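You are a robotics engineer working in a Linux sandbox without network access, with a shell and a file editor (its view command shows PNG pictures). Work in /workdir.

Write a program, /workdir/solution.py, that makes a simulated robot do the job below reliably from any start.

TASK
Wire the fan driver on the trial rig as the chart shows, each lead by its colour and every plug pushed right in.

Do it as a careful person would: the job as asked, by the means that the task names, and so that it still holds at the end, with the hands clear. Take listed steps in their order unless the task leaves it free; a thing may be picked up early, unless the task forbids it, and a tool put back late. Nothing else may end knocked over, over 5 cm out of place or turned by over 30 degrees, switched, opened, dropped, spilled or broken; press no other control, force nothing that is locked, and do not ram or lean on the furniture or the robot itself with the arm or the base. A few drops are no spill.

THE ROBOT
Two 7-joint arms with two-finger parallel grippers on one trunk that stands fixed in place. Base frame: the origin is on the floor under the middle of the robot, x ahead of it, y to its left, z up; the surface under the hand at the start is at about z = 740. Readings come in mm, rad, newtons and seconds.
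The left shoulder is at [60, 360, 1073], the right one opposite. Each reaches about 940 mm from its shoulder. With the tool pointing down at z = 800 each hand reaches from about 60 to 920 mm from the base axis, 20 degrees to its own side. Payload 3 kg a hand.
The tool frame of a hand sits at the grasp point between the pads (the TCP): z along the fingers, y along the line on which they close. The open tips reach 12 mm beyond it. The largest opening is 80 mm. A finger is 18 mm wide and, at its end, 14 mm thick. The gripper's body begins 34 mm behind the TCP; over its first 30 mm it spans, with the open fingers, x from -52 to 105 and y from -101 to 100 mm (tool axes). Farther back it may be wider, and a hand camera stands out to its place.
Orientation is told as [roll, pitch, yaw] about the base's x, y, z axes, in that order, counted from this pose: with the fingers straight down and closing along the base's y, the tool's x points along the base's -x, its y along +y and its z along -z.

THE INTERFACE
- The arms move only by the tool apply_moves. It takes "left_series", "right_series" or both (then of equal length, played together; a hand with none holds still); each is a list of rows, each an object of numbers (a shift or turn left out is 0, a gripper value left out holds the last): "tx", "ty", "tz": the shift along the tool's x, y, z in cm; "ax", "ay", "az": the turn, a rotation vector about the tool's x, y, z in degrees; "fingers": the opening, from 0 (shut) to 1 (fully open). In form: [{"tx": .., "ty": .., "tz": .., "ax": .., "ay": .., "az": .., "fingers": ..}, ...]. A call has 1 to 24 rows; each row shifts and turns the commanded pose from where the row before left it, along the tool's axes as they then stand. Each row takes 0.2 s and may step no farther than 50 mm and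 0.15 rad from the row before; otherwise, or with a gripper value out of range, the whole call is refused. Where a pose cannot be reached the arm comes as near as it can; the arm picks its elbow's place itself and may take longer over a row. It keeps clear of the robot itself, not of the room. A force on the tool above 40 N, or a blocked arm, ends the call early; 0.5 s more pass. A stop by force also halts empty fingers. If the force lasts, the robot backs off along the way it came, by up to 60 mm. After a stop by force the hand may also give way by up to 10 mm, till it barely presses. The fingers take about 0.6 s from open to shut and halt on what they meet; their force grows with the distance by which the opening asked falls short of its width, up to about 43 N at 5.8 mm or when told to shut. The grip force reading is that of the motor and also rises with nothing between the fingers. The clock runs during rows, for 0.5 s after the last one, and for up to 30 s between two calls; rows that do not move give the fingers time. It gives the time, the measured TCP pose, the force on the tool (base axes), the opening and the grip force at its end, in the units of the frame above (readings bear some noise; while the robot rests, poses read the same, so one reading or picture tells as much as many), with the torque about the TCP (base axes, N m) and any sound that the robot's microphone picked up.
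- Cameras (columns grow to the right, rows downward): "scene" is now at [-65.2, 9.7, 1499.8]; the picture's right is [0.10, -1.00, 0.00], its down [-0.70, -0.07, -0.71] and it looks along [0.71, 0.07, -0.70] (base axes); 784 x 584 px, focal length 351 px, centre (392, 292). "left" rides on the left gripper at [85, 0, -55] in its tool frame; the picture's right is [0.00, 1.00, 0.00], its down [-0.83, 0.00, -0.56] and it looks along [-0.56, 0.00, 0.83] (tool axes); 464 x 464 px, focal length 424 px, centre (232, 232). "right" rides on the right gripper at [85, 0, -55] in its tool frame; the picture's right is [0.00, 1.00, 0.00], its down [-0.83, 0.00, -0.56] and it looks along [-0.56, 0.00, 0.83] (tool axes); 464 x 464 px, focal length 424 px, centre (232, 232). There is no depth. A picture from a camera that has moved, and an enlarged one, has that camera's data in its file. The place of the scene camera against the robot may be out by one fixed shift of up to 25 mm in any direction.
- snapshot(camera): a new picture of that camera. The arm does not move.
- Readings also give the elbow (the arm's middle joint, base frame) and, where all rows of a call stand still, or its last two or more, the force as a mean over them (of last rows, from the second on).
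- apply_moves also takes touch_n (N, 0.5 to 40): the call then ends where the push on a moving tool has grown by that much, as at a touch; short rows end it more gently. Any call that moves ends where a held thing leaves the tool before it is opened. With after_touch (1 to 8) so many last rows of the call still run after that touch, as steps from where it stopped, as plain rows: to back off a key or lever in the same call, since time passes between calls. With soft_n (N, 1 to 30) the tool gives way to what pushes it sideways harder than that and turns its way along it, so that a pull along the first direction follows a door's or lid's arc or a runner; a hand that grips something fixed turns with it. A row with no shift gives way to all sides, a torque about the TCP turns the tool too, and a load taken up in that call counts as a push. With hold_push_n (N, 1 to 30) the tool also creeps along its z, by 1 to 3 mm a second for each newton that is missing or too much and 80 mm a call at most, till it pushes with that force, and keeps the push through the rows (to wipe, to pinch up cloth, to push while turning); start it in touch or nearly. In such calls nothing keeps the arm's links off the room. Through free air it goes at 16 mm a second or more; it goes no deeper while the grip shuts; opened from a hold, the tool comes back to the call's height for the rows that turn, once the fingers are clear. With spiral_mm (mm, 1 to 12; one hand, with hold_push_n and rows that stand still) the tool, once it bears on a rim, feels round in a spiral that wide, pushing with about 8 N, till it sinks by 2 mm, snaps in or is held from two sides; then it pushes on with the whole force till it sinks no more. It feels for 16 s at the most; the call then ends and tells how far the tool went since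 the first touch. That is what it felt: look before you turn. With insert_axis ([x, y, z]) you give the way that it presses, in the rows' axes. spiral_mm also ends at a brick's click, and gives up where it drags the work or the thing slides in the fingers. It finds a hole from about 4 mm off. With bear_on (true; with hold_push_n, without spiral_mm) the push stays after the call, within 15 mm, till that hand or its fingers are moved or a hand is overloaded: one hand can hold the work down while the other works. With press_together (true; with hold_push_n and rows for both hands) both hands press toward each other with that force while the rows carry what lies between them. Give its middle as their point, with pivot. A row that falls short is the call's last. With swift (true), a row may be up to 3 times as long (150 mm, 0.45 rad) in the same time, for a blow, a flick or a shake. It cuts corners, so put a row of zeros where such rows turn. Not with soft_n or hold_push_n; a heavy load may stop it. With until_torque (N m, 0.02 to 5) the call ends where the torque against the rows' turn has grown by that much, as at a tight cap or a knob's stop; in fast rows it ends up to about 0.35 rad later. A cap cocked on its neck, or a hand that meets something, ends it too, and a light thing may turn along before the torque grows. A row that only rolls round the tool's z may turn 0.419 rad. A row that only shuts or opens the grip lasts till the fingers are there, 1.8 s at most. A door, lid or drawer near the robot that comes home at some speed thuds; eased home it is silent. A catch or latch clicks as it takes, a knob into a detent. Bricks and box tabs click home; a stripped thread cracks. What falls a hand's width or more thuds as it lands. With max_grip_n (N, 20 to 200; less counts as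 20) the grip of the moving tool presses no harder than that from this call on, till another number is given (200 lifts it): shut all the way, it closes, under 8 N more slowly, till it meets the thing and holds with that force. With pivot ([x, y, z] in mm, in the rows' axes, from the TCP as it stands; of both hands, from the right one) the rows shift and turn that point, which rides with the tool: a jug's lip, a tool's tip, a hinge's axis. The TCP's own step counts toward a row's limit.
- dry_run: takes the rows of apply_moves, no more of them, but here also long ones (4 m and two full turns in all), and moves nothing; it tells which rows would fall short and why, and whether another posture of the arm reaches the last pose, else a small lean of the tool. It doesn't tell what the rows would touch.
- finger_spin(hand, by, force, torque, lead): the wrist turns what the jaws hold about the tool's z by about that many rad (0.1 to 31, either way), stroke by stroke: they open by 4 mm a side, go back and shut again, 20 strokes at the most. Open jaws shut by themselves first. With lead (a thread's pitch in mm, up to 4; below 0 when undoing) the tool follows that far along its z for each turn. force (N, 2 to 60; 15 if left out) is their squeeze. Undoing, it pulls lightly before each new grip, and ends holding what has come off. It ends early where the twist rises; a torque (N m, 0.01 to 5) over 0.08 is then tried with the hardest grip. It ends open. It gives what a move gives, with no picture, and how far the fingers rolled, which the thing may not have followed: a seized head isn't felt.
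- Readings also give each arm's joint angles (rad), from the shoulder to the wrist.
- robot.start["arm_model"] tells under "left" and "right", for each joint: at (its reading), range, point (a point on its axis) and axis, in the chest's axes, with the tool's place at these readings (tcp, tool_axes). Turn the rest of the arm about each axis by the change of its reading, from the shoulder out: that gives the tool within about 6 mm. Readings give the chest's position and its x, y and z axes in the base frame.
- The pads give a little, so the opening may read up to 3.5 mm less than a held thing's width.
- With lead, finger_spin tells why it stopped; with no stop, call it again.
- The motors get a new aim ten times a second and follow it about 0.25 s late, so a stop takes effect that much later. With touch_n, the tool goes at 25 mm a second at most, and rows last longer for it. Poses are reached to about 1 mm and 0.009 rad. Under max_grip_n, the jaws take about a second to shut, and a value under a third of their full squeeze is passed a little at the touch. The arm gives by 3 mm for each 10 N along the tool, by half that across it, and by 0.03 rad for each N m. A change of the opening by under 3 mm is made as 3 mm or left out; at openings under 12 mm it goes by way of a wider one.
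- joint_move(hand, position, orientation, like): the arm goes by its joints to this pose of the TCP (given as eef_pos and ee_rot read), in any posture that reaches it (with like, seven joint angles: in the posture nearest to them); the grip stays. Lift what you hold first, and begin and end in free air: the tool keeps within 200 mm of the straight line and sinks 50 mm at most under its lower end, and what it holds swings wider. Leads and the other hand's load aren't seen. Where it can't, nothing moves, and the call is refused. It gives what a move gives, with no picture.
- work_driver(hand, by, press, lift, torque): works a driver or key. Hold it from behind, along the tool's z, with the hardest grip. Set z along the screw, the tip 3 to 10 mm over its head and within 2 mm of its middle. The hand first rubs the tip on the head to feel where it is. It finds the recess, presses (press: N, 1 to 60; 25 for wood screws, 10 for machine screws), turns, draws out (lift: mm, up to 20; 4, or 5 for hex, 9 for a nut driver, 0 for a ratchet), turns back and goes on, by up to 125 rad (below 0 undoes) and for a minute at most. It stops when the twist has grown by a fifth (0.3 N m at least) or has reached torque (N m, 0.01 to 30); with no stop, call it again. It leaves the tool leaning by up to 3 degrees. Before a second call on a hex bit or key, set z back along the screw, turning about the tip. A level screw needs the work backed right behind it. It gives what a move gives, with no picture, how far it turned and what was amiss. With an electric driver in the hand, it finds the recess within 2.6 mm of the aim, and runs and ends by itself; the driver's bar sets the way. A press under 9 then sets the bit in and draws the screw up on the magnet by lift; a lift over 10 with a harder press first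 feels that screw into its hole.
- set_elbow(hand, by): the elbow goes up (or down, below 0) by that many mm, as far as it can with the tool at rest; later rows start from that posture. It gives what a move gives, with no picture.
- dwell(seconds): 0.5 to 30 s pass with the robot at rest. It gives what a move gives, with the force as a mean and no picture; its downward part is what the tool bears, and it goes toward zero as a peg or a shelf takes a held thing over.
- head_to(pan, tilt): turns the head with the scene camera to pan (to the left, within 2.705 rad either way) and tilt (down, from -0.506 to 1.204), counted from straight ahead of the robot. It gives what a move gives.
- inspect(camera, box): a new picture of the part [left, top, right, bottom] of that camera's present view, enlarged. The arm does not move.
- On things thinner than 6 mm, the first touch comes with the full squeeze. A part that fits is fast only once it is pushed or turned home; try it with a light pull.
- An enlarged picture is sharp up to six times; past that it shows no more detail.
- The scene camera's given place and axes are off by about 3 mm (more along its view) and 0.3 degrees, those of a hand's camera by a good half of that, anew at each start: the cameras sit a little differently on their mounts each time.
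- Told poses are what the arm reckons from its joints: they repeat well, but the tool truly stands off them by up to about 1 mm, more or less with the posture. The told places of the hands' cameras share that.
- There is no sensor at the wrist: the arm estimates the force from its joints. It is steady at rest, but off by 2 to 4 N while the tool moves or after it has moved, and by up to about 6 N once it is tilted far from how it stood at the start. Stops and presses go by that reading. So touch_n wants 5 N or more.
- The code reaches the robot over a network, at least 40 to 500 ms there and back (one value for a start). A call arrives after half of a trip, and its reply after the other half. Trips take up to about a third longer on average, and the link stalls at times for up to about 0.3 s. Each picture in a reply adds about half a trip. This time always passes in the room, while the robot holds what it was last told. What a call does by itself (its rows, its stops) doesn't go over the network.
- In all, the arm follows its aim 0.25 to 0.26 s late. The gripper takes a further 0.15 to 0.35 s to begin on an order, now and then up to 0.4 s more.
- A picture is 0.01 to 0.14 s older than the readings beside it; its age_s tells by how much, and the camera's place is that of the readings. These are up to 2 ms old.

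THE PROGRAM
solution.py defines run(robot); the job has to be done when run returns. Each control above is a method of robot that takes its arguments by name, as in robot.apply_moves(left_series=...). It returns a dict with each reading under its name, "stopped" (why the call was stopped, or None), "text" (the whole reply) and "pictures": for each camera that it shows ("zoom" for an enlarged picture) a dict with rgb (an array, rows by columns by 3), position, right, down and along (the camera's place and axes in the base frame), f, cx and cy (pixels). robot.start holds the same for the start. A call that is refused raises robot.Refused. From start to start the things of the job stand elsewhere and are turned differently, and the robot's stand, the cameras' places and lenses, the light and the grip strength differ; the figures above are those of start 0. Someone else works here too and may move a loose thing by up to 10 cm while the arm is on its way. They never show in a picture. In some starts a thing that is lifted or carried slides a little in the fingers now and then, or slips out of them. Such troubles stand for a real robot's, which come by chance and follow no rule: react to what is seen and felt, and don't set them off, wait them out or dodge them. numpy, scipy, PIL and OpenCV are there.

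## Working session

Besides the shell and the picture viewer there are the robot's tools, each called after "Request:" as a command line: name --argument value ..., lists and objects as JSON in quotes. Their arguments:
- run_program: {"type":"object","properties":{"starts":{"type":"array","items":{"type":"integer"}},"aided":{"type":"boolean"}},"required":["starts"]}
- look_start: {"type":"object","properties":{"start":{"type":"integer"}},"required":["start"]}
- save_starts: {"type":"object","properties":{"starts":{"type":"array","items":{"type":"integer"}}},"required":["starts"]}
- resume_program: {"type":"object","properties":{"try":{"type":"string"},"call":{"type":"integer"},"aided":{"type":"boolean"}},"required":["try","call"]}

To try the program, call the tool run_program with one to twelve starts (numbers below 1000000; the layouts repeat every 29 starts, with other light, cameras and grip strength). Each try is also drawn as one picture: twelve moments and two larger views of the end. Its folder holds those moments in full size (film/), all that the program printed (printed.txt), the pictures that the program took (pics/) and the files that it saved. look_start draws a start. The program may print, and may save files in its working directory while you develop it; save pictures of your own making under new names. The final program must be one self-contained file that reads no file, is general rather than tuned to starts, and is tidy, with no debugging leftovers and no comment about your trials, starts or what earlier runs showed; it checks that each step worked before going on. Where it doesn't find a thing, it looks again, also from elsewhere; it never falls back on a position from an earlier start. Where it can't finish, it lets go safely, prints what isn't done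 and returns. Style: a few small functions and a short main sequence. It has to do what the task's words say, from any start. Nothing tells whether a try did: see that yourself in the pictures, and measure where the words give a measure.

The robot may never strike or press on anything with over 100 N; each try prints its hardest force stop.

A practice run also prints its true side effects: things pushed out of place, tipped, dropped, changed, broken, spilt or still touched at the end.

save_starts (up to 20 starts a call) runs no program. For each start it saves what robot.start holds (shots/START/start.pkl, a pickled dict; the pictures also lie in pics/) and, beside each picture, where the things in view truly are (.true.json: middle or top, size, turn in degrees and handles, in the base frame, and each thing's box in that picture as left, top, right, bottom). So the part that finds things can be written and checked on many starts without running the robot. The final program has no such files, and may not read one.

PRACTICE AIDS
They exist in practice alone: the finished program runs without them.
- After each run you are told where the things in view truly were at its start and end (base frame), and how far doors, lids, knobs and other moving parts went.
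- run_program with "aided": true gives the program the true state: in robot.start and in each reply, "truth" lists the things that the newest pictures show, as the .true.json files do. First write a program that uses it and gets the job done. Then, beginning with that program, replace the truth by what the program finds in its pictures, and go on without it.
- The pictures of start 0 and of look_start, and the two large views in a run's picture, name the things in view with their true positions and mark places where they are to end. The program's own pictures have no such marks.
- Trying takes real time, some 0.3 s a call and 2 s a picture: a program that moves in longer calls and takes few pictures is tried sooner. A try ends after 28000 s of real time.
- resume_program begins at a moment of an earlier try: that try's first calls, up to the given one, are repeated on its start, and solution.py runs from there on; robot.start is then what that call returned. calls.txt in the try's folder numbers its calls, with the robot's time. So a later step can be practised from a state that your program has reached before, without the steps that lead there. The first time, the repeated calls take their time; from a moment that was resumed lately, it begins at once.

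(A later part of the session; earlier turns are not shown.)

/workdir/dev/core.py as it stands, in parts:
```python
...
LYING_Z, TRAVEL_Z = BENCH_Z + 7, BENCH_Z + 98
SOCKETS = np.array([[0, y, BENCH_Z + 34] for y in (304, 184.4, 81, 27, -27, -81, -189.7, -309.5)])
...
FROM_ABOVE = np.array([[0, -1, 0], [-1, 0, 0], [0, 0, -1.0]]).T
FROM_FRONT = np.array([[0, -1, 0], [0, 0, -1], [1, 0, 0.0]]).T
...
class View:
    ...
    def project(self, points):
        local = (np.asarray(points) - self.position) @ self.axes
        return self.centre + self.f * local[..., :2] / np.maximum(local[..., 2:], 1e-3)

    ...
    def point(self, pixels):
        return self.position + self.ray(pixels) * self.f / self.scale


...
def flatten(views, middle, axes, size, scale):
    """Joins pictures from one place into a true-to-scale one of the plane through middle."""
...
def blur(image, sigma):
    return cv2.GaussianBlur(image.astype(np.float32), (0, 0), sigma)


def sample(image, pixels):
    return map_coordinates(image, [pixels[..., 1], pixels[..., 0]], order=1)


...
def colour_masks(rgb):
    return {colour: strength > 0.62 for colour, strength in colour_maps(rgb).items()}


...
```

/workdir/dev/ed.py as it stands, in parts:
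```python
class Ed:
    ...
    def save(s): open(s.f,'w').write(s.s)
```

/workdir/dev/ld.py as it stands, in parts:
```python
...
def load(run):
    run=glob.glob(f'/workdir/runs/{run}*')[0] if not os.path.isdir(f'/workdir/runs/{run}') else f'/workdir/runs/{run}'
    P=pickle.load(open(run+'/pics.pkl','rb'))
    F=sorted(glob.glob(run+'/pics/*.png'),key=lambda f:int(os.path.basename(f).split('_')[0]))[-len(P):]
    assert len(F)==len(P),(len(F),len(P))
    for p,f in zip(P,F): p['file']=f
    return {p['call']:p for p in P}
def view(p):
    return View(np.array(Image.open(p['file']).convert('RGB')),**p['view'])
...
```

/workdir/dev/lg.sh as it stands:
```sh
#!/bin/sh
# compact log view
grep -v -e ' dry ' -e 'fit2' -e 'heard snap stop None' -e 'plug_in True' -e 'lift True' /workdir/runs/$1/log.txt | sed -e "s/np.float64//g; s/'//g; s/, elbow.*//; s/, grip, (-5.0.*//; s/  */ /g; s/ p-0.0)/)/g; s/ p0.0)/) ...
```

View /workdir/dev/a.png

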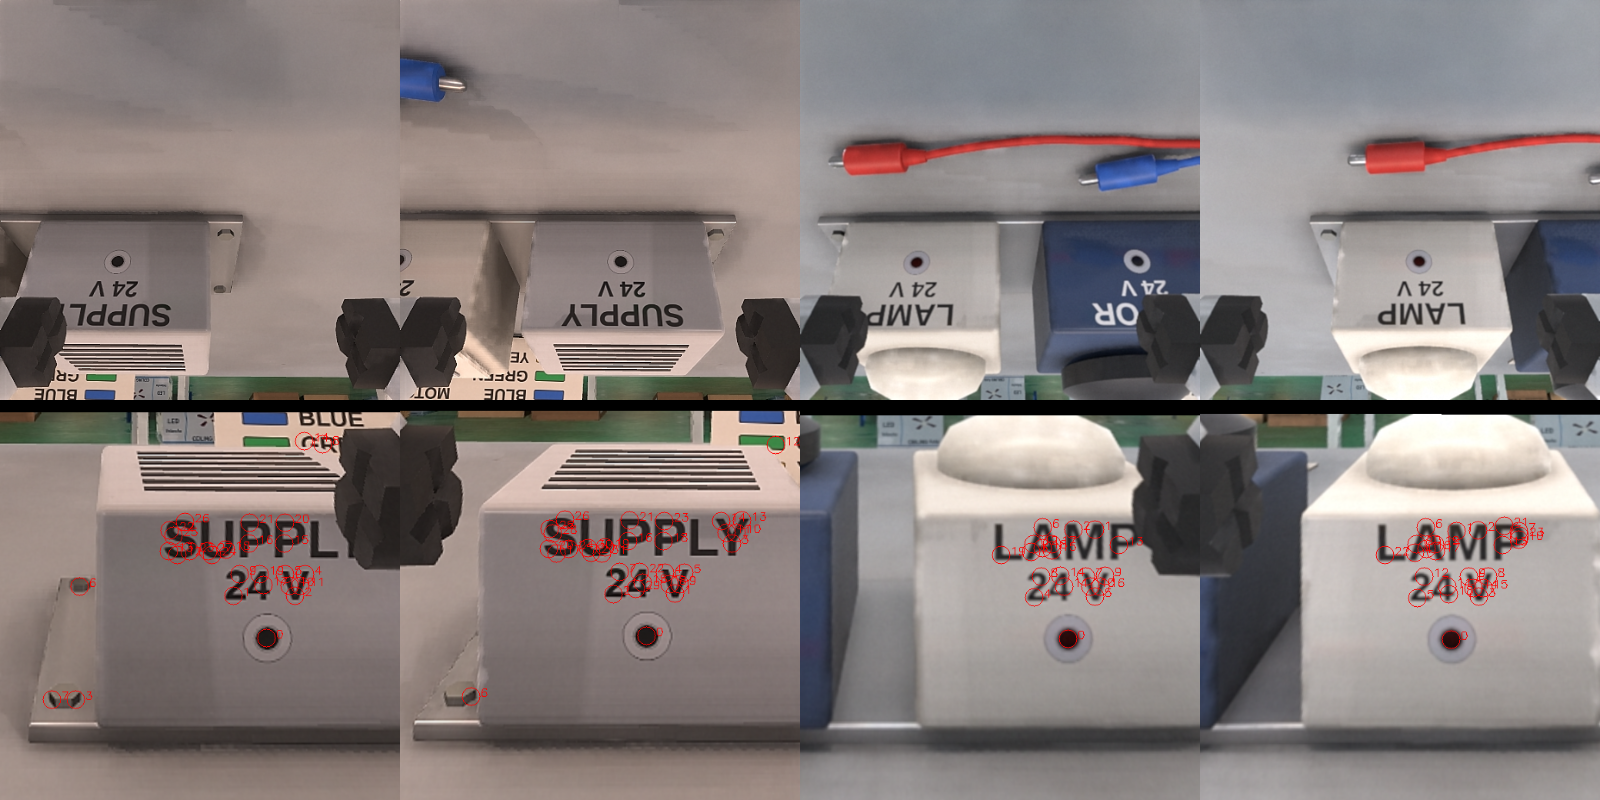

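```bash
cd /workdir/dev; cat > t28.py <<'E'
from ld import *
import re
def holes(flat, least):
    grey = np.log(blur(flat.rgb.mean(2), 0.5 * flat.scale + 0.3) + 25)
    around = [cv2.warpAffine(grey, np.c_[np.eye(2), 4.6 * flat.scale * np.r_[np.cos(a), np.sin(a)]], grey.shape[::-1]) for a in np.arange(8) * np.pi / 4]
    depth = np.min(around, 0) - grey
    count, labels = cv2.connectedComponents((depth > least).astype(np.uint8))
    hs = []
    for label in range(1, count):
        rows, columns = np.nonzero(labels == label)
        weights = depth[rows, columns] - least
        hs.append((weights.sum()/flat.scale**2, flat.point(weights @ np.c_[columns, rows] / weights.sum())))
    return sorted(hs,key=lambda h:-h[0])
R=[];I=[]
for run in sorted(glob.glob('../runs/01[79]_*')):
    P=load(os.path.basename(run))
    for c,p in P.items():
        if p['camera']=='scene' : continue
        if p['tag']=='rig': s=SOCKETS[0] if p['camera']=='left' else SOCKETS[-1]; w=55; out=R
        elif p['tag'].startswith('in'): s=SOCKETS[abs(SOCKETS[:,1]-p['tool'][p['camera']][1,3]).argmin()]; w=12; out=I
        else: continue
        flat=flatten([view(p)],s,FROM_FRONT,(2*w+20,)*2,4); hs=holes(flat,0.25)
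        m=sum(colour_masks(flat.rgb).values()); leads=blur(m,12)
        out.append((hs[0][0] if hs else 0,hs[1][0] if len(hs)>1 else 0,sample(leads,flat.project([hs[0][1]]))[0] if hs else 0,os.path.basename(run),c))
for o in (R,I):
    a=np.array([x[:3] for x in o]); np.set_printoptions(precision=2)
    print(len(a),'first',np.percentile(a[:,0],[0,1,3,5,10,25,50,100]),'second',np.percentile(a[:,1],[50,90,99,100]))
print([ (round(x[0],1),round(x[2],2),x[3][4:],x[4]) for x in R if x[2]>0.05])
print([ (round(x[0],1),round(x[2],2),x[3][4:],x[4]) for x in I if x[2]>0.08 and x[0]>3][:30])
pickle.dump((R,I),open('h.pkl','wb'))
E
python3 t28.py | sed 's/np.float[0-9]*//g'
```

```text
72 first [1.3  1.41 1.5  1.54 1.72 2.46 3.38 8.94] second [1.13 1.94 2.89 2.95]
355 first [0.   0.   0.   0.   0.01 1.05 3.31 7.64] second [0.01 0.79 0.89 0.98]
[((6.9), (0.24), 'start21', 17), ((6.9), (0.19), 'start21', 20)]
[((6.1), (0.1), 'start10', 124), ((4.9), (0.18), 'start13', 217), ((5.2), (0.11), 'start13', 223), ((5.0), (0.14), 'start13', 400), ((3.0), (0.29), 'start22', 334), ((6.4), (0.12), 'start22', 340)]
```

```bash
cd /workdir; sh dev/lg.sh 019_start20 330 | grep -v -e ' off ' | awk '/JOB/{p=0} /JOB.*red.*socket, 3/{p=1} p' | cut -c1-330 | head -50
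```

```text
 148.8 c128 JOB (right, red, (-139.3 -137.9 y-120), socket, 3, grip, (-6.5 0.0 8.5 y0 p-20.0)
 156.5 c131 close (-141.4 -133.9 y-117) true [-141.1 -135.6 748. ] t88
 162.0 c134 take True gap 12.6 z 754.6
 171.6 c141 sight [ 1.7 -0.5 -3.6]
 171.6 c141 held (0.2 -1.8 -0.5 y-0 p5.0) score 0.96 true [-49.6 1.1 830. ] t87 vs [-52.1 -1. 827.9]
 191.9 c163 push (False, True) [-34.4 28.8 778.6] -31.8/4,1,1 -30.7/8,0,1 -30.5/17,-4,4 -27.2/15,-1,-1 -26.1/23,-3,3 -25.1/25,-3,2 -24.6/29,-1,1 -24.4/28,-0,-0 -22.3/25,0,2 -20.3/27,-3,3 -19.8/27,0,1 -18.2/27,-1,-1 -17.3/29,-3,4 -17.2/28,2,1 -15.1/28,0,2 -14.3/27,1,3 -14.5/-1,8,-2 end [-14.5 27.8 778.3]
 191.9 c163 PRESS
 211.9 c184 push (False, False) [-46.8 27.7 777.7] -43.9/2,-0,1 -42.4/6,-1,1 -42.1/13,-2,2 -41.9/20,-2,2 -41.6/26,-3,1 -41.5/29,-3,-1 -41.5/30,-4,2 -41.6/26,2,-1 -41.5/31,-3,1 -41.5/31,-1,2 -41.5/30,1,0 -41.5/31,-3,1 -41.5/27,2,1 -41.5/30,-1,0 -41.5/32,-3,2 -42.5/5,1,-1 end [-42.5 26.8 777.3]
 219.5 c191 SURVEY r(-198 395 y142) y(-151 -410 y-78) g(-184 -142 y-91) g(-106 352 y78) b(-129 157 y119) | in 2:-0.4,-0.0 3:-6.6,0.2 6:-0.0,0.6
 219.5 c192 JOB (left, red, (-19.6 27.2 774.0 y0), socket, 3, grip, (-31.0 0.0 7.0 y0 p-20.0)
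 225.6 c195 close (-19.9 27.3 774.0 y-1) true [-17.5 28.9 771. ] t98
 226.8 c196 PRESS
 247.0 c219 push (False, False) [-51.4 27.7 781. ] -47.9/-1,1,-0 -45.6/-1,1,-0 -43.2/2,2,-1 -42.8/10,3,0 -42.7/14,3,-0 -42.3/22,5,1 -42.1/27,4,1 -42.1/26,2,-2 -42.1/26,1,0 -42.1/30,3,2 -42.1/25,-0,-2 -42.3/26,1,1 -42.3/29,3,0 -42.3/26,1,1 -42.3/30,3,2 -42.3/25,-0,-3 -42.3/30,2,3 -42.8/0,-0,-0 end [-42.8 29.6 779.7]
 252.4 c225 SURVEY r(-199 396 y143) y(-151 -410 y-78) g(-184 -142 y-91) g(-106 352 y79) b(-129 157 y118) | in 2:-0.4,-0.2 3:-6.3,1.0 6:-0.0,0.5
 252.4 c226 JOB (left, red, (-19.3 28.0 774.0 y0), socket, 3, grip, (-31.0 0.0 7.0 y0 p-20.0)
 258.4 c229 close (-19.4 28.3 774.0 y-3) true [-17.5 29.9 771. ] t98
 259.4 c230 PRESS
 278.7 c252 push (False, False) [-50.7 30.2 780.4] -47.4/-1,0,0 -44.4/-0,1,-1 -43.2/4,1,1 -42.8/11,3,1 -42.5/15,3,-1 -42.2/23,2,1 -42.2/25,2,-1 -42.2/26,1,1 -42.2/29,3,1 -42.2/26,1,-1 -42.2/26,1,1 -42.1/29,3,1 -42.2/25,-0,-1 -42.1/26,3,1 -42.1/26,2,-1 -42.1/29,2,2 -42.8/2,-2,0 end [-42.8 31.5 780.7]
 284.0 c258 SURVEY r(-199 396 y143) y(-151 -410 y-78) g(-184 -142 y-91) g(-106 352 y79) b(-129 157 y119) | in 2:-0.4,-0.0 3:-4.5,1.0 6:-0.0,0.5
```

```bash
cd /workdir/dev; cat > t29.py <<'E'
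from ld import *
import re
num=r'(-?[\d.]+)'
def arr(s): return np.array([float(x) for x in s.split()])
rows=[]
for run in sorted(glob.glob('../runs/01[79]_*')):
    L=open(run+'/log.txt').read().split('\n'); name=os.path.basename(run)
    fr=[l for l in L if 'RIG' in l][0]; m=re.search(r'\('+num+' '+num,fr); fx,fy=float(m[1]),float(m[2])
    tx=(759 if fx>735 else 709)-fx
    out=[]
    for i,l in enumerate(L):
        if 'JOB (' in l: hand=l.split("'")[1]; sock=re.search(r"'socket', (\w+)",l)[1]
        if '  sight [' in l: sight=arr(re.search(r'\[(.*)\]',l)[1])
        if '  held' in l and 'true' in l:
            m=re.search(r'p'+num+r'\) score (\S+) true \[(.*)\] t(\d+) vs \[(.*)\]',l)
            e=arr(m[5])-arr(m[3]); s=sight-[tx,0,0]
            nxt=next((x for x in L[i:i+12] if '  push' in x),'')
            res='ok' if '(True' in nxt else 'no' if nxt else '--'
            out.append((hand[0],sock,s,e,float(m[1]),90-int(m[4]),res))
            rows.append((name,)+out[-1])
    print(name[4:],' '.join('%s%s[%.1f %.1f|%.1f %.1f]%s'%(h,k,s[0],s[2],e[0],e[2],'' if r=='ok' else r) for h,k,s,e,p,t,r in sorted(out,key=lambda o:o[0])))
a=np.array([np.r_[r[3]-r[4]] for r in rows]); print('rel',a.mean(0),a.std(0)); print(np.corrcoef(a[:,0],a[:,2])[0,1])
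pickle.dump(rows,open('rows.pkl','wb'))
E
python3 t29.py
```

```text
start1 l2[-2.5 1.2|-1.6 0.8]no l2[-2.8 1.4|-1.9 1.0] l0[-2.2 1.5|-1.3 1.3] l1[-3.0 1.7|-0.1 0.6] r4[1.4 -1.8|0.0 -1.5] r3[1.2 -1.7|0.3 -1.0] r5[0.4 -1.8|-0.6 -1.1] r6[-0.3 -1.4|0.1 -1.5] r7[-0.2 -1.8|-0.8 -1.1]
start10 l4[-4.6 1.0|-3.2 1.1] l2[-4.0 0.6|-5.6 1.4] l1[-4.7 1.3|-4.1 1.4] l0[-4.3 1.2|-2.8 0.6] r6[-0.0 -1.4|-1.4 -1.0] r5[0.9 -1.8|-0.8 -1.2] r7[1.2 -2.3|-1.6 -1.0] r3[1.1 -1.8|-0.9 -1.4]
start11 l2[2.5 -0.0|2.0 0.3] l1[2.6 -0.5|1.4 -0.4] l0[0.4 1.0|1.8 0.5] r4[-0.8 -0.9|-2.8 0.0] r3[-1.8 -0.3|-1.5 0.2] r7[-0.6 -0.6|-3.4 0.5] r5[-1.4 -0.4|-2.5 0.4]no r5[-1.4 -0.2|-2.2 -0.3] r6[-1.4 -0.9|-2.8 -0.5]
start12 l3[-0.1 0.5|2.4 0.1] l1[0.2 0.7|1.3 0.4] l2[0.2 0.3|-1.1 0.7] l4[-0.1 0.5|-0.2 0.4] l0[0.1 0.8|1.4 0.0] r5[-0.5 -1.6|-2.8 -0.5] r6[-1.1 -1.2|-2.2 -1.5] r7[-0.6 -1.6|-2.7 -0.5]
start15 l4[-3.2 1.1|-2.1 0.1] l3[-2.8 1.0|-4.1 0.8] l0[3.4 -2.6|-2.7 0.5] l2[-2.7 0.7|-2.3 0.1] l1[-3.1 1.2|-1.2 -0.2] r5[2.5 -1.2|0.0 -0.9] r6[2.9 -1.5|-1.7 0.1] r7[2.0 -1.3|-0.6 -0.4]
start6 l4[0.8 0.8|1.9 0.6] l2[-0.5 1.2|1.9 0.9] l0[0.6 -0.4|2.3 0.3] l1[0.1 0.5|2.8 0.1] r5[-0.3 1.6|1.4 0.2] r3[0.1 0.5|-1.0 1.0] r7[2.5 1.3|0.9 0.6] r6[2.9 0.3|0.9 1.1]
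start13 l1[0.7 0.3|-0.7 0.5] l4[-1.9 1.0|-2.0 1.2] l2[-1.5 1.4|-1.3 1.4] l0[0.1 1.1|-0.4 1.4] l3[-1.7 1.3|-2.2 -0.9]-- l3[0.6 0.2|-0.9 1.5] r5[-1.7 1.2|-1.3 0.9] r7[-1.7 1.0|-1.1 0.8] r6[-1.3 1.0|0.6 0.2]
start14 l1[2.4 0.9|-0.1 1.1] l4[-1.0 1.9|-0.5 1.2] l2[-0.4 1.9|0.1 1.8] l0[2.5 1.8|-0.2 1.2] r7[-3.4 0.6|0.5 -0.1] r6[-0.8 -0.2|-4.2 2.9]no r6[1.1 -1.2|-3.0 2.6]-- r6[-1.5 0.2|0.8 0.2] r3[-0.3 1.2|0.1 0.6] r5[-1.9 0.8|1.0 -0.3]
start16 l4[-2.0 0.3|-2.1 0.1] l1[-2.1 0.4|-1.2 -0.6] l2[-0.9 -0.2|-2.7 0.2] l0[-2.0 0.4|-3.7 1.3] l3[-2.2 0.4|-3.0 0.3] r5[0.3 0.9|0.3 0.3] r6[0.3 0.7|0.6 0.7] r7[1.2 0.1|0.9 0.3]
start17 l4[0.0 0.8|0.2 1.4] l2[-0.2 0.7|0.6 0.5] l1[-0.8 -0.2|-1.5 -4.9]-- l1[-0.9 -0.1|-1.7 -4.3] l0[2.5 -1.1|0.5 0.9] l1[-1.0 0.1|-3.4 -3.9]-- l1[-2.2 0.6|-1.7 -5.2]-- l1[-1.3 0.2|-2.3 0.1] r6[1.5 -3.9|-1.9 -2.2] r5[1.1 -3.1|-1.9 -2.4] r3[1.6 -3.7|-1.3 -2.5] r7[1.5 -3.8|-3.4 -2.2]-- r7[1.1 -3.4|1.2 -3.7]-- r7[1.1 -3.0|-1.1 -4.1]-- r7[1.5 -3.3|-0.1 -2.8]
start18 l4[-1.1 4.7|2.7 3.2] l0[-1.4 4.3|5.7 2.3]no l1[-1.0 4.3|4.7 2.0] l2[-0.8 4.5|2.7 3.1] r3[4.2 -3.3|0.8 -1.9] r6[5.4 -3.6|2.1 -2.6] r5[5.5 -3.6|4.9 -3.6] r7[5.4 -3.5|2.5 -2.8]
start19 l3[-1.8 1.0|-1.4 1.0] l2[-2.7 1.2|-1.1 1.2] l0[-2.8 0.9|-1.5 0.7] l1[-2.2 0.8|-1.3 0.7] l4[-1.8 1.4|-0.2 0.7] l6[-0.9 0.7|-1.6 1.1] r5[-0.2 0.5|-0.4 -0.2] r7[1.1 0.6|0.0 0.4]
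start20 l2[1.1 0.3|0.6 0.2] l0[2.2 0.2|1.6 -0.4] l5[1.2 0.0|0.5 -0.3] l4[1.1 0.1|1.4 -0.3] l1[2.1 -0.2|2.4 -0.4] r6[0.2 -3.0|-2.3 -2.4] r3[2.3 -3.6|-2.5 -2.1]no r7[-0.8 -2.9|-0.6 -2.9]
start21 
start22 l4[2.9 -1.2|2.0 -1.0] l2[2.3 -0.9|2.9 -1.1] l0[3.4 -1.3|1.9 -1.1] l1[3.0 -1.1|1.3 -1.5] l3[2.6 -0.8|1.7 -0.8] r5[-1.6 1.6|-0.2 1.2] r7[-3.3 1.1|-3.4 0.9] r6[-2.0 0.9|-1.2 0.5]
start23 l3[-0.6 -1.5|-0.1 -1.5] l2[-0.2 -0.2|-1.4 0.4] l4[0.0 -0.7|-0.8 -1.1] l1[-0.9 -1.4|-1.8 -0.7] l0[-3.0 -0.6|-1.0 -0.5] r6[1.2 -3.3|-2.8 -3.2] r5[0.6 -3.4|-2.8 -1.8] r7[2.8 -3.5|-3.0 -2.1]
start24 l2[-1.9 1.9|-1.1 1.6] l1[-0.5 1.0|-0.3 0.4] l0[-0.9 -0.2|-0.6 0.1] r4[-0.9 -1.3|-5.0 0.2] r7[0.1 -2.8|-2.4 -2.2] r5[-0.2 -2.9|-1.6 -2.8] r6[-0.5 -1.3|0.0 -1.7] r3[-1.5 -2.3|-2.6 -1.5]
start25 l4[-0.7 -1.2|-1.5 -1.0] l2[1.6 -1.9|-1.8 -0.7] l1[2.0 -1.1|1.5 -1.8] l0[2.9 -1.1|0.3 -1.2] r3[1.5 -1.2|1.6 -0.6] r6[-1.3 -0.9|-0.9 -0.2] r5[0.2 -1.2|-1.0 -0.8] r7[-2.1 -0.9|-1.6 -0.5]
rel [ 0.5 -0.  -0. ] [2.  1.1 1.2]
-0.5520718754693316
```

```bash
cd /workdir; sh dev/lg.sh 019_start22 330 | grep -v -e ' off ' -e sight -e 'push (True' -e '  held' -e ' held ' | sed -E 's/(push \(False, \w+\)) (\[[^]]*\]).* end/\1 \2 .. end/; s/the force on the tool changed by as much as was asked.*/touch/; s/apply_moves heard None stop stopped in//; s/, grip, \(-6.5 0.0 8.5 y0 p-20.0\)//; s/, socket,//' | cut -c1-170 | head -120
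```

```text
 30.1 c21 RIG True (709.0 100.7 0.0 y0) shift [10.7 -0.7 -7.1]
 30.1 c22 CHART (red, green, yellow, red, blue, green, blue, yellow)
 30.1 c25 SURVEY r(-51 368 y88) r(-49 -143 y-88) y(-140 324 y88) y(-150 -278 y-90) g(-61 -298 y-64) g(-173 187 y101) b(-34 39 y80) b(-144 -377 y-106) | in 
 30.1 c26 JOB (left, blue, (-34.1 39.4 y80) None, grip, (-0.0 2.0 14.2 y-90 p-20.0)
 38.0 c29 close (-32.4 38.2 y81) true [-33.9 38.4 747. ] t90
 43.7 c32 take True gap 26.2 z 763.4
 50.9 c36 laid (-199.9 39.3 749.3 y85 p0.1) gap 26.2
 58.3 c43 SURVEY r(-54 368 y87) r(-106 -126 y-62) y(-140 324 y88) y(-150 -278 y-90) g(-172 187 y100) g(-60 -298 y-65) b(-136 -360 y-98) b(-202 49 y123) | in 
 58.3 c44 JOB (right, green, (-60.4 -298.1 y-65) None, grip, (-0.0 -2.0 14.2 y90 p-20.0)
 64.5 c47 close (-63.0 -299.1 y-66) true [ -61.1 -299.5 747. ] t90
 69.5 c50 take True gap 26.2 z 762.8
 74.7 c54 !!  row 7 (right hand): touch
 77.0 c54 laid (-213.8 -297.7 748.7 y-85 p0.1) gap 26.2
 87.3 c61 SURVEY r(-53 368 y83) r(-127 -135 y-84) y(-139 324 y88) y(-156 -278 y-91) g(-166 179 y106) g(-212 -305 y-111) b(-124 -362 y-80) b(-185 56 y127) | in 
 87.3 c62 JOB (left, red, (-52.6 367.9 y83) None, grip, (-0.0 2.0 14.2 y-90 p-20.0)
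 93.1 c65 close (-49.6 367.8 y84) true [-50.7 368.5 747. ] t90
 98.2 c68 take True gap 26.2 z 763.9
 103.3 c72 !!  row 7 (left hand): touch
 105.6 c72 laid (-214.9 348.8 749.6 y85) gap 26.2
 113.5 c79 SURVEY r(-217 350 y83) r(-128 -129 y-84) y(-139 324 y88) y(-157 -278 y-93) g(-167 179 y105) g(-213 -305 y-112) b(-119 -361 y-79) b(-180 59 y120) | in 
 113.5 c80 JOB (left, blue, (-180.1 58.8 y120) 4
 121.7 c83 close (-179.8 60.4 y121) true [-179.8 59. 747. ] t90
 126.4 c86 take True gap 13.0 z 756.0
 158.7 c114 SURVEY r(-219 352 y85) r(-132 -146 y-77) y(-139 324 y89) y(-157 -278 y-93) g(-167 179 y105) g(-213 -305 y-114) b(-125 -351 y-83) | in 4:-0.7,0.1
 158.7 c115 JOB (right, green, (-212.5 -304.9 y-114) 5
 167.6 c118 close (-211.7 -306.3 y-114) true [-213.2 -305.9 747. ] t90
 172.3 c121 take True gap 13.0 z 755.6
 205.9 c150 SURVEY r(-218 352 y84) r(-129 -148 y-83) y(-139 324 y88) y(-156 -278 y-93) g(-175 191 y114) b(-125 -351 y-84) | in 4:-0.8,0.3 5:-0.2,0.2
 205.9 c151 JOB (left, yellow, (-138.7 324.2 y88) 2
 213.3 c154 close (-136.7 325.2 y89) true [-136.9 323.8 747. ] t90
 217.9 c157 take True gap 12.7 z 755.5
 246.8 c184 SURVEY r(-219 352 y85) r(-131 -149 y-82) y(-163 -275 y-90) g(-180 204 y104) b(-124 -352 y-85) | in 2:-0.1,0.0 4:-0.8,0.3 5:-0.4,0.2
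 246.8 c185 JOB (right, yellow, (-163.0 -274.8 y-90) 7
 253.8 c188 close (-161.9 -274.8 y-92) true [-163.1 -275.1 747. ] t90
 258.5 c191 take True gap 12.2 z 757.7
 292.0 c224 SURVEY r(-216 353 y88) r(-128 -151 y-83) g(-182 208 y95) b(-123 -352 y-80) | in 2:-0.4,-0.1 4:-0.7,0.2 5:-0.3,0.0 7:-0.2,-0.2
 292.0 c225 JOB (right, blue, (-122.8 -351.6 y-80) 6
 298.8 c228 close (-122.6 -351.7 y-81) true [-123.3 -352.3 747. ] t90
 304.3 c231 take True gap 12.7 z 756.1
 332.9 c258 SURVEY r(-216 352 y87) r(-128 -150 y-80) g(-182 208 y95) | in 2:-0.5,-0.1 4:-0.9,0.3 5:-0.5,0.1 6:-0.5,0.2 7:-0.4,-0.1
 332.9 c259 JOB (left, red, (-215.8 352.5 y87) 0
 339.8 c262 close (-213.8 354.1 y88) true [-214.8 353.1 747. ] t90
 344.6 c265 take True gap 13.0 z 754.6
 374.4 c292 SURVEY r(-136 -111 y-83) g(-182 209 y96) | in 0:-0.7,0.0 2:-0.5,-0.2 4:-0.7,0.1 5:-0.4,0.0 6:-0.2,-0.0 7:-0.4,-0.2
 374.4 c293 JOB (right, red, (-136.3 -110.7 y-83) None, grip, (-0.0 -2.0 14.2 y90 p-20.0)
 381.6 c296 close (-138.5 -110.2 y-85) true [-138.5 -111.2 749. ] t82
 387.6 c299 take False gap 0.0 z 763.2
 393.2 c305 SURVEY r(-127 -109 y-79) g(-178 173 y93) | in 0:-0.8,0.0 2:-0.5,-0.2 4:-0.9,0.3 5:-0.3,0.1 6:-0.2,-0.0 7:-0.3,0.0
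 393.2 c306 JOB (left, green, (-177.6 173.4 y93) None, grip, (-0.0 2.0 14.2 y-90 p-20.0)
 398.5 c309 close (-176.0 172.7 y94) true [-177.4 173. 747. ] t90
 403.9 c312 take True gap 26.2 z 762.9
 410.2 c316 laid (-231.7 112.6 748.6 y85 p0.4) gap 26.2
 416.9 c323 SURVEY r(-127 -108 y-78) g(-232 121 y52) | in 0:-0.8,0.0 2:-0.6,-0.2 4:-0.7,0.2 5:-0.4,0.0 6:-0.3,0.0 7:-0.3,0.0
 416.9 c324 JOB (left, green, (-232.4 120.7 y52) 1
 423.1 c327 close (-230.8 120.8 y53) true [-231.6 120.2 747. ] t90
 428.1 c330 take True gap 13.0 z 755.0
 467.5 c369 SURVEY r(-131 -93 y-77) | in 0:-0.8,0.0 1:-0.6,0.0 2:-0.7,-0.2 4:-0.9,0.2 5:-0.5,0.1 6:-0.5,-0.0 7:-0.3,0.1
 467.5 c371 JOB (left, red, (-131.5 -92.9 y-77) None, grip, (-0.0 -3.9 13.8 y90 p-28.0)
 474.1 c374 close (-129.6 -93.3 y-78) COVERED true [-133.4 -92.2 749. ] t83
 475.6 c376 !!  row 7 (left hand): touch
 480.8 c377 take False gap 2.9 z 765.7
 486.6 c383 SURVEY r(-121 -98 y-69) | in 0:-0.8,0.0 1:-0.7,0.0 2:-0.8,-0.1 4:-0.9,0.4 5:-0.5,0.2 6:-0.6,-0.0 7:-0.5,0.0
 486.6 c384 JOB (right, red, (-120.7 -98.1 y-69) 3
 492.9 c387 close (-120.8 -98.5 y-62) COVERED true [-122.4 -98.3 749. ] t82
 503.8 c393 !!  row 3 (right hand): the force on the tool passed its limit at 54 N (the readings are from after the stop); the commanded pose is 
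 505.9 c394 !! joint_move heard None stop stopped (right hand): the force on the tool passed its limit at 49 N (the readings are from after the stop); the commanded pose 
 521.4 c408 !!  row 2 (right hand): the force on the tool passed its limit at 49 N (the readings are from after the stop); the commanded pose is 
 525.6 c411 !!  row 2 (right hand): the force on the tool passed its limit at 48 N (the readings are from after the stop); the commanded pose is 
 528.3 c414 !!  row 3 (right hand): the force on the tool passed its limit at 55 N (the readings are from after the stop); the commanded pose is 
 530.9 c417 !!  row 2 (right hand): the force on the tool passed its limit at 50 N (the readings are from after the stop); the commanded pose is 
 532.8 c418 !! joint_move heard None stop stopped (right hand): the force on the tool passed its limit at 59 N (the readings are from after the stop); the commanded pose 
 534.0 c418 SURVEY r(-33 -96 y-81) | in 6:-2.3,-0.7 7:-0.5,0.0 1:-0.1,-1.1 2:-0.8,-0.2 4:0.6,-1.1 0:-0.9,0.0
 534.0 c419 JOB (right, blue, (-15.3 -190.4 774.0 y0) 6, grip, (-31.0 0.0 7.0 y0 p-20.0)
 539.3 c422 close (-14.0 -189.5 774.0 y-0) true [ -13.7 -190.7 774. ] t90
 540.6 c423 PRESS
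 559.4 c437 push (False, True) [ -45.5 -185. 783.1] .. end [ -28. -185.5 781.2]
 567.6 c440 !!  row 2 (right hand): the force on the tool passed its limit at 66 N (the readings are from after the stop); the commanded pose is 
 568.6 c441 !! joint_move heard None stop stopped (right hand): the force on the tool passed its limit at 49 N (the readings are from after the stop); the commanded pose 
 599.4 c464 SURVEY r(-27 -94 y-106) | in 2:-0.9,-0.0 4:-1.0,-0.4 5:-4.6,-2.5 6:-1.7,0.9 7:-1.0,0.1 1:-2.3,1.8 0:-0.8,-0.0
 599.4 c465 JOB (left, green, (-17.6 -83.5 774.0 y0) 5, grip, (-31.0 0.0 7.0 y0 p-20.0)
 606.2 c468 close None COVERED true [-18.4 -83.6 775. ] t87
 610.6 c472 SURVEY r(-28 -94 y-104) | in 0:-0.8,0.0 1:-3.6,1.5 2:-1.1,-0.2 4:-1.1,-0.5 5:-4.6,-1.8 6:-1.0,1.0 7:-0.4,0.0
 610.6 c473 JOB (left, green, (-16.6 185.9 774.0 y0) 1, grip, (-31.0 0.0 7.0 y0 p-20.0)
 616.6 c476 close (-15.7 184.9 774.0 y-3) true [-15.4 185.4 774. ] t91
 618.6 c477 PRESS
 639.9 c499 push (False, True) [-47.2 186.7 780.8] .. end [-41.3 188.7 781.6]
 645.5 c505 SURVEY r(-28 -95 y-104) | in 0:-0.7,0.0 1:-4.4,0.3 2:-1.0,-0.2 4:-1.1,-0.4 5:-4.3,-1.4 6:-1.0,1.0 7:-0.5,0.2
 645.5 c506 JOB (left, green, (-17.4 184.7 774.0 y0) 1, grip, (-31.0 0.0 7.0 y0 p-20.0)
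 650.9 c509 close (-16.4 184.6 774.0 y-1) true [-15.4 185.4 773. ] t94
 652.0 c510 PRESS
 674.2 c532 push (False, True) [-47.2 185.4 780.9] .. end [-41.4 185.2 780.5]
 679.0 c538 SURVEY r(-28 -95 y-103) | in 0:-0.7,0.0 1:-3.6,0.2 2:-1.0,-0.2 4:-1.1,-0.2 5:-5.4,-0.5 6:-1.0,0.8 7:-0.4,0.2
 679.0 c539 JOB (left, green, (-18.4 -81.5 774.0 y0) 5, grip, (-31.0 0.0 7.0 y0 p-20.0)
 685.0 c542 close (-15.0 -82.7 774.0 y0) COVERED true [-18.3 -82.6 774. ] t91
 686.3 c543 PRESS
 707.7 c564 push (False, False) [-45.8 -82.4 780.6] .. end [-44.3 -74.4 776.9]
 709.0 c566 !! apply_moves heard pop stop None
 713.3 c570 SURVEY r(-21 -82 y-100) g(-62 -54 y-19) | in 0:-0.8,0.0 1:-3.4,0.0 2:-0.9,-0.2 4:-1.4,0.2 6:-1.3,0.5 7:-0.5,0.2
 713.3 c573 JOB (left, red, (-20.8 -81.6 y-100) None, grip, (1.1 -3.8 13.8 y106 p-28.0)
 720.0 c576 close (-18.2 -81.9 y-103) true [-26.3 -81.6 752. ] t63
 725.6 c579 take False gap 0.0 z 761.2
 732.0 c585 SURVEY r(-11 -87 y-100) g(-62 -54 y-19) | in 0:-0.7,-0.0 1:-3.2,0.2 2:-1.0,-0.2 4:-1.7,0.5 6:-1.2,0.5 7:-0.5,0.0
 732.0 c587 JOB (left, green, (-62.3 -54.3 y-19) None, grip, (-3.8 0.0 9.3 y0 p-28.0)
 738.6 c590 close (-61.0 -56.6 y-19) true [-62.2 -55.5 747. ] t90
 740.2 c592 !!  row 7 (left hand): touch
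 742.3 c592 take False gap 26.2 z 762.3
 747.5 c598 SURVEY r(-12 -92 y-82) g(-61 -56 y-19) | in 0:-0.7,-0.0 1:-3.3,0.1 2:-1.0,-0.2 4:-1.9,0.2 6:-1.2,0.5 7:-0.5,0.1
 747.5 c599 JOB (left, blue, (-14.9 -26.8 774.0 y0) 4, grip, (-31.0 0.0 7.0 y0 p-20.0)
 753.5 c602 close (-13.8 -27.9 774.0 y-0) true [-13.1 -27.7 773. ] t94
 754.6 c603 PRESS
 777.8 c625 push (False, False) [-44.9 -27.8 780.9] .. end [-39.1 -24.4 784.4]
 783.4 c631 SURVEY r(-12 -92 y-89) g(-62 -56 y-20) | in 0:-0.7,-0.0 1:-3.2,0.3 2:-1.0,-0.2 4:-0.5,0.8 6:-1.3,0.5 7:-0.4,0.0
 783.4 c632 JOB (left, red, (-12.2 -92.3 y-89) None, grip, (-0.0 -3.9 13.8 y90 p-28.0)
 789.6 c635 close (-9.0 -93.0 y-90) true [-14.4 -91.6 750. ] t73
 791.1 c637 !!  row 7 (left hand): touch
 795.2 c638 take False gap 0.0 z 766.2
 802.2 c644 SURVEY r(-10 -104 y-81) g(-61 -56 y-19) | in 0:-0.8,-0.1 1:-3.1,0.2 2:-1.0,-0.3 4:-0.7,0.8 6:-1.3,0.3 7:-0.4,0.0
 802.2 c647 JOB (left, green, (-61.0 -56.5 y-19) None, grip, (-10.0 0.0 7.0 y0 p-20.0)
 808.7 c650 close (-59.4 -58.3 y-20) true [-61.3 -57.5 747. ] t90
 810.2 c652 !!  row 7 (left hand): touch
```

```bash
cd /workdir/dev; cat > t30.py <<'E'
import sys
from ld import *
P=load(sys.argv[1]); x0,y0=float(sys.argv[2]),float(sys.argv[3]); ims=[]
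for c in map(int,sys.argv[4:]):
    if P[c]['camera']=='scene':
        cs=[k for k,p in P.items() if p['camera']=='scene' and c-2<=k<=c]
        im=flatten([view(P[k]) for k in cs],(x0,y0,LYING_Z),FROM_ABOVE,(400,300),1).rgb.copy()
    else: im=cv2.resize(view(P[c]).rgb,(400,400))[:300].copy()
    cv2.putText(im,str(c),(5,20),0,0.7,(255,0,255),2); ims.append(im)
while len(ims)%4: ims.append(ims[0]*0)
Image.fromarray(np.vstack([np.hstack(ims[k:k+4]) for k in range(0,len(ims),4)])).save('a.png')
E
python3 t30.py 019_start22 -110 -80 258 292 296 305 369 374 383 387 397 464 468 570; ls ../runs/019_start22/film; sed -n 386,396p ../runs/019_start22/calls.txt | tr '\n' ';'; grep -e 'c38[89]' -e 'c39[0-9]' ../runs/019_start22/log.txt | cut -c1-150
```

```text
00_0s.png
01_30s.png
02_70s.png
03_121s.png
04_171s.png
05_239s.png
06_333s.png
07_460s.png
08_605s.png
09_748s.png
10_878s.png
11_994s.png
386 492.9 s dwell;387 493.0 s snapshot;388 494.6 s apply_moves;389 500.0 s apply_moves;390 501.3 s apply_moves;391 502.6 s apply_moves;392 503.8 s apply_moves;393 505.9 s apply_moves;394 507.1 s joint_move;395 507.3 s inspect;396 507.5 s inspect; 503.8 c392     off right [ 0.3 -0.5 -0.5] ang 0.3 F [ 2.   4.2 -5.7]
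 503.8 c393     !! apply_moves heard None stop stopped in row 3 (right hand): the force on the tool passed its limit at 54 N (the readings are from af
 505.9 c393     off right [ 148.5  443.  -216.1] ang 57.6 F [ 5.5  8.4 -9.7]
 505.9 c394     !! joint_move heard None stop stopped (right hand): the force on the tool passed its limit at 49 N (the readings are from after the stTraceback (most recent call last):
  File "/workdir/dev/t30.py", line 5, in <module>
    if P[c]['camera']=='scene':
       ~^^^
KeyError: 464
```

View /workdir/dev/a.png

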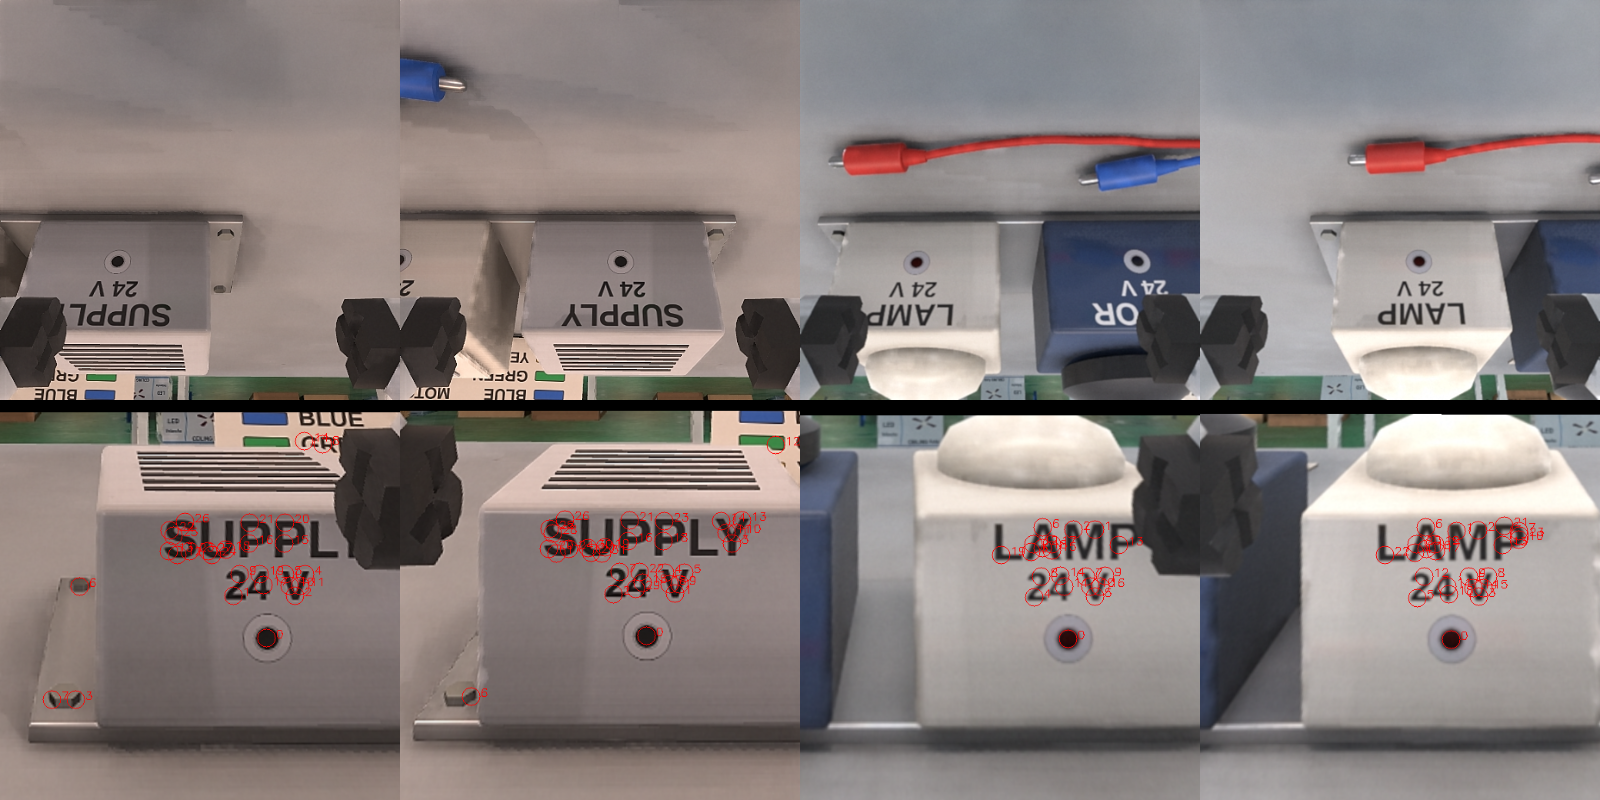

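```bash
cd /workdir/dev; sed -i 's/^for c in map(int,sys.argv\[4:\]):/for c in map(int,sys.argv[4:]):\n    c=max(k for k in P if k<=c)/' t30.py; python3 t30.py 019_start22 -110 -80 258 292 296 305 369 374 383 387 397 410 413 444
```

```text
(no output)
```

View /workdir/dev/a.png

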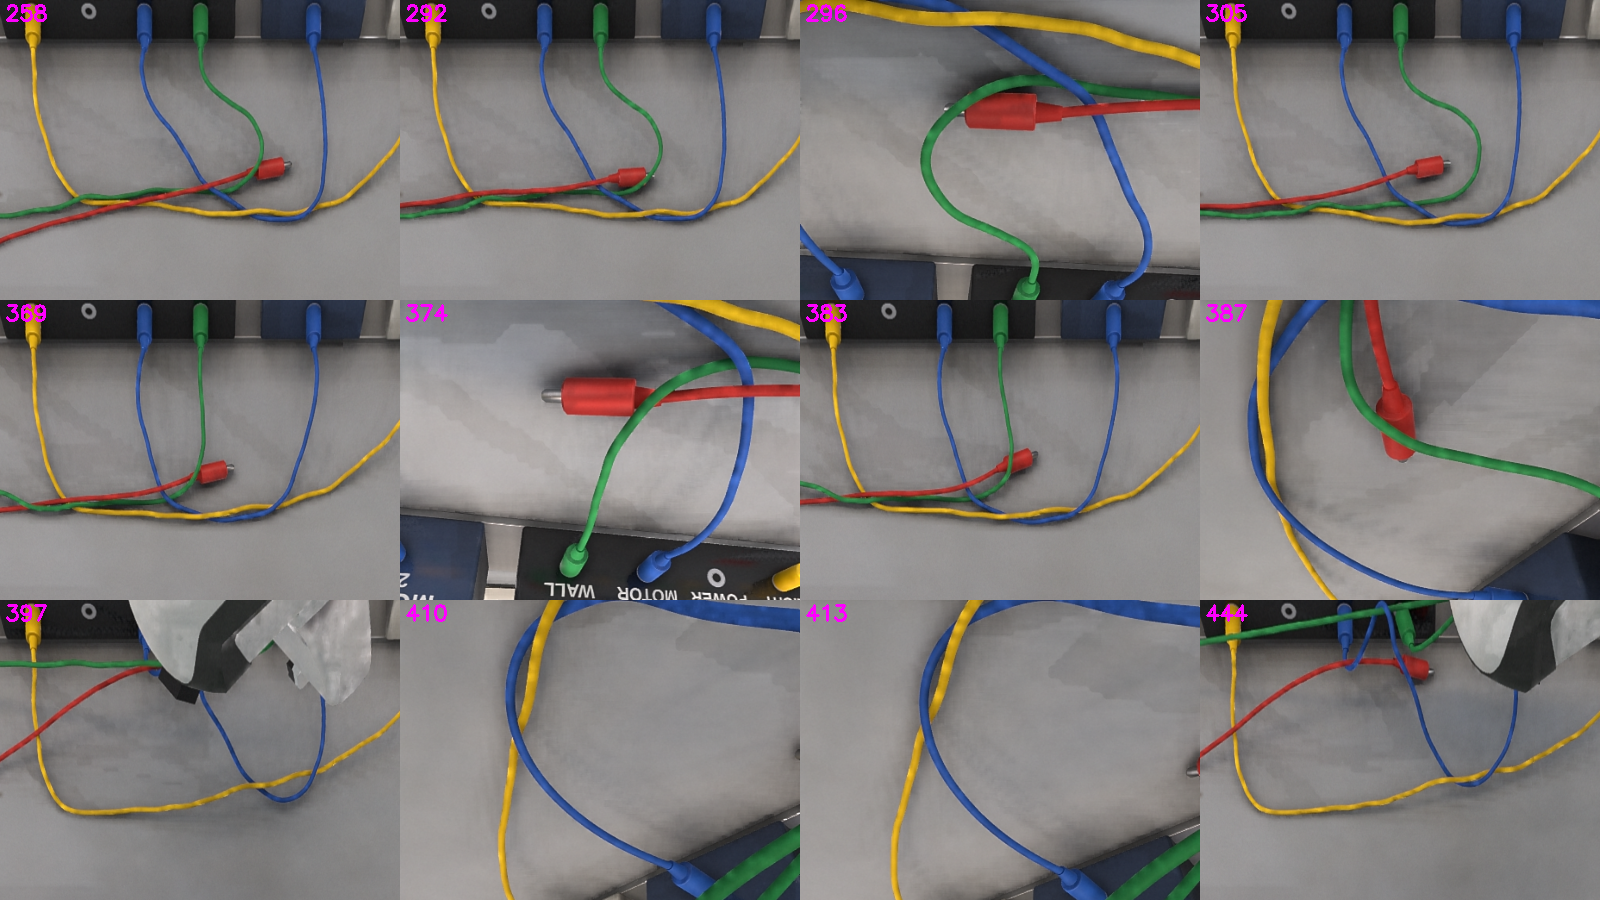

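```bash
cd /workdir; cat > dev/lc.sh <<'E'
#!/bin/sh
# very compact log: lc.sh RUN FROMCALL TOCALL [width]
sh /workdir/dev/lg.sh $1 400 | awk -v a=$2 -v b=$3 '{c=substr($2,2)+0} c>=a && c<=b' | grep -v -e ' off ' -e sight -e 'push (True' | sed -E 's/^ *[0-9.]+ //; s/(push \(False, \w+\)) (\[[^]]*\]).* end/\1 \2 .. end/; s/the force on the tool changed by as much as was asked.*/touch/; s/the force on the tool passed its limit at ([0-9]+ N).*/LIMIT \1/; s/apply_moves heard None stop stopped in//; s/, grip, \(-6.5 0.0 8.5 y0 p-20.0\)//; s/, socket,//; s/\| in .*//' | awk '/ close \(|take True/ && !/COVERED/ {next} {print}' | cut -c1-${4:-150}
E
sh dev/lc.sh 019_start19 0 500 | grep -v ' held '
```

```text
c21 RIG True (708.1 149.3 0.0 y-0) shift [ 1.8 -13.3 -17.3]
c22 CHART (red, green, yellow, red, blue, green, blue, yellow)
c25 SURVEY r(-72 340 y87) r(-111 -169 y-107) y(-118 349 y78) y(-240 -240 y-102) g(-211 284 y94) g(-163 -214 y-85) b(-74 -242 y-79) b(-161 181 y103) 
c26 JOB (right, red, (-110.8 -169.2 y-107) None, grip, (-0.0 -2.0 14.2 y90 p-20.0)
c36 !!  row 7 (right hand): touch
c36 laid (-244.0 10.5 749.1 y-85 p-0.1) gap 26.0
c42 SURVEY r(-68 358 y121) r(-261 0 y-105) y(-118 349 y78) y(-241 -241 y-101) g(-211 284 y94) g(-163 -215 y-86) b(-74 -242 y-79) b(-160 181 y104) 
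c43 JOB (right, blue, (-73.5 -241.7 y-79) None, grip, (-0.0 -2.0 14.2 y90 p-20.0)
c53 laid (-126.0 -62.2 748.1 y-85 p0.1) gap 26.0
c59 SURVEY r(-68 358 y123) r(-270 -5 y-122) y(-117 349 y78) y(-240 -240 y-102) g(-211 283 y94) g(-163 -214 y-85) b(-177 198 y139) b(-134 -73 y-125) 
c60 JOB (left, red, (-68.3 358.2 y123) None, grip, (-0.0 2.0 14.2 y-90 p-20.0)
c70 laid (-245.8 379.2 748.5 y85) gap 26.0
c87 SURVEY r(-244 380 y94) r(-270 -10 y-140) y(-117 349 y79) y(-241 -240 y-102) g(-163 -214 y-86) g(-213 285 y96) b(-177 199 y143) b(-134 -73 y-126) 
c88 JOB (left, red, (-270.5 -9.9 y-140) 3
c122 SURVEY r(-269 426 y95) y(-117 349 y78) y(-240 -240 y-103) g(-163 -214 y-85) g(-211 285 y94) b(-178 199 y143) b(-134 -73 y-127) 
c123 JOB (right, green, (-163.3 -214.5 y-85) 5
c157 SURVEY r(-269 426 y96) y(-117 349 y78) y(-241 -241 y-102) g(-211 284 y96) b(-178 199 y143) b(-134 -74 y-126) 
c158 JOB (left, yellow, (-117.3 348.7 y78) 2
c192 SURVEY r(-269 426 y96) y(-240 -234 y-101) g(-211 284 y95) b(-187 197 y144) b(-134 -74 y-128) 
c193 JOB (right, yellow, (-239.6 -233.7 y-101) 7
c227 SURVEY r(-268 426 y96) g(-212 283 y94) b(-192 192 y126) b(-132 -76 y-137) 
c228 JOB (left, blue, (-132.2 -76.2 y-137) 6
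c231 close (-131.6 -75.7 y-136) COVERED true [-130.7 -75.9 747. ] t90
c232 !!  row 4 (left hand): LIMIT 90 N
c238 SURVEY r(-268 426 y96) g(-212 283 y94) b(-192 192 y126) b(-132 -76 y-137) 
c239 JOB (left, red, (-268.3 426.0 y96) 0
c273 SURVEY g(-212 282 y95) b(-185 194 y117) b(-132 -76 y-137) 
c274 JOB (left, green, (-212.5 282.5 y95) 1
c307 SURVEY b(-185 194 y117) b(-132 -77 y-139) 
c308 JOB (left, blue, (-185.3 193.9 y117) None, grip, (-0.0 2.0 14.2 y-90 p-20.0)
c313 !!  row 7 (left hand): touch
c318 laid (-245.2 154.8 747.8 y85 p-0.2) gap 26.0
c325 SURVEY b(-253 160 y106) b(-131 -78 y-135) 
c326 JOB (left, blue, (-253.2 159.6 y106) 4
c360 SURVEY b(-129 -80 y-129) 
c362 JOB (left, blue, (-129.1 -80.0 y-129) None, grip, (-0.0 -3.9 13.8 y90 p-28.0)
c365 close (-129.9 -80.5 y-129) COVERED true [-127.7 -80.9 747. ] t90
c372 laid (-124.6 -39.9 747.6 y-85 p0.1) gap 26.0
c379 SURVEY b(-121 -47 y-106) 
c382 JOB (left, blue, (-120.5 -46.6 y-106) None, grip, (0.3 -2.0 14.2 y98 p-20.0)
c393 !!  row 7 (left hand): touch
c393 laid (-127.0 -27.1 750.9 y85 p0.1) gap 26.0
c400 SURVEY b(-144 -32 y104) 
c404 JOB (left, blue, (-143.7 -32.2 y104) None, grip, (-0.5 3.9 13.8 y-82 p-28.0)
c415 !!  row 7 (left hand): touch
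c415 laid (-125.8 -10.8 748.4 y85 p-0.2) gap 26.2
c421 SURVEY b(-135 -19 y106) 
c422 JOB (left, blue, (-134.6 -18.7 y106) None, grip, (-0.0 2.0 14.2 y-90 p-20.0)
c432 laid (-123.2 -19.4 748.7 y85 p0.4) gap 26.0
c438 SURVEY b(-139 -28 y109) 
c439 JOB (left, blue, (-139.3 -27.6 y109) 6
c444 !!  row 7 (left hand): touch
c444 take False gap 25.1 z 760.9
c451 SURVEY b(-139 -28 y108) 
c452 JOB (left, blue, (-139.1 -27.6 y108) 6
c457 !!  row 7 (left hand): touch
c488 SURVEY 
c488 JOB None
```

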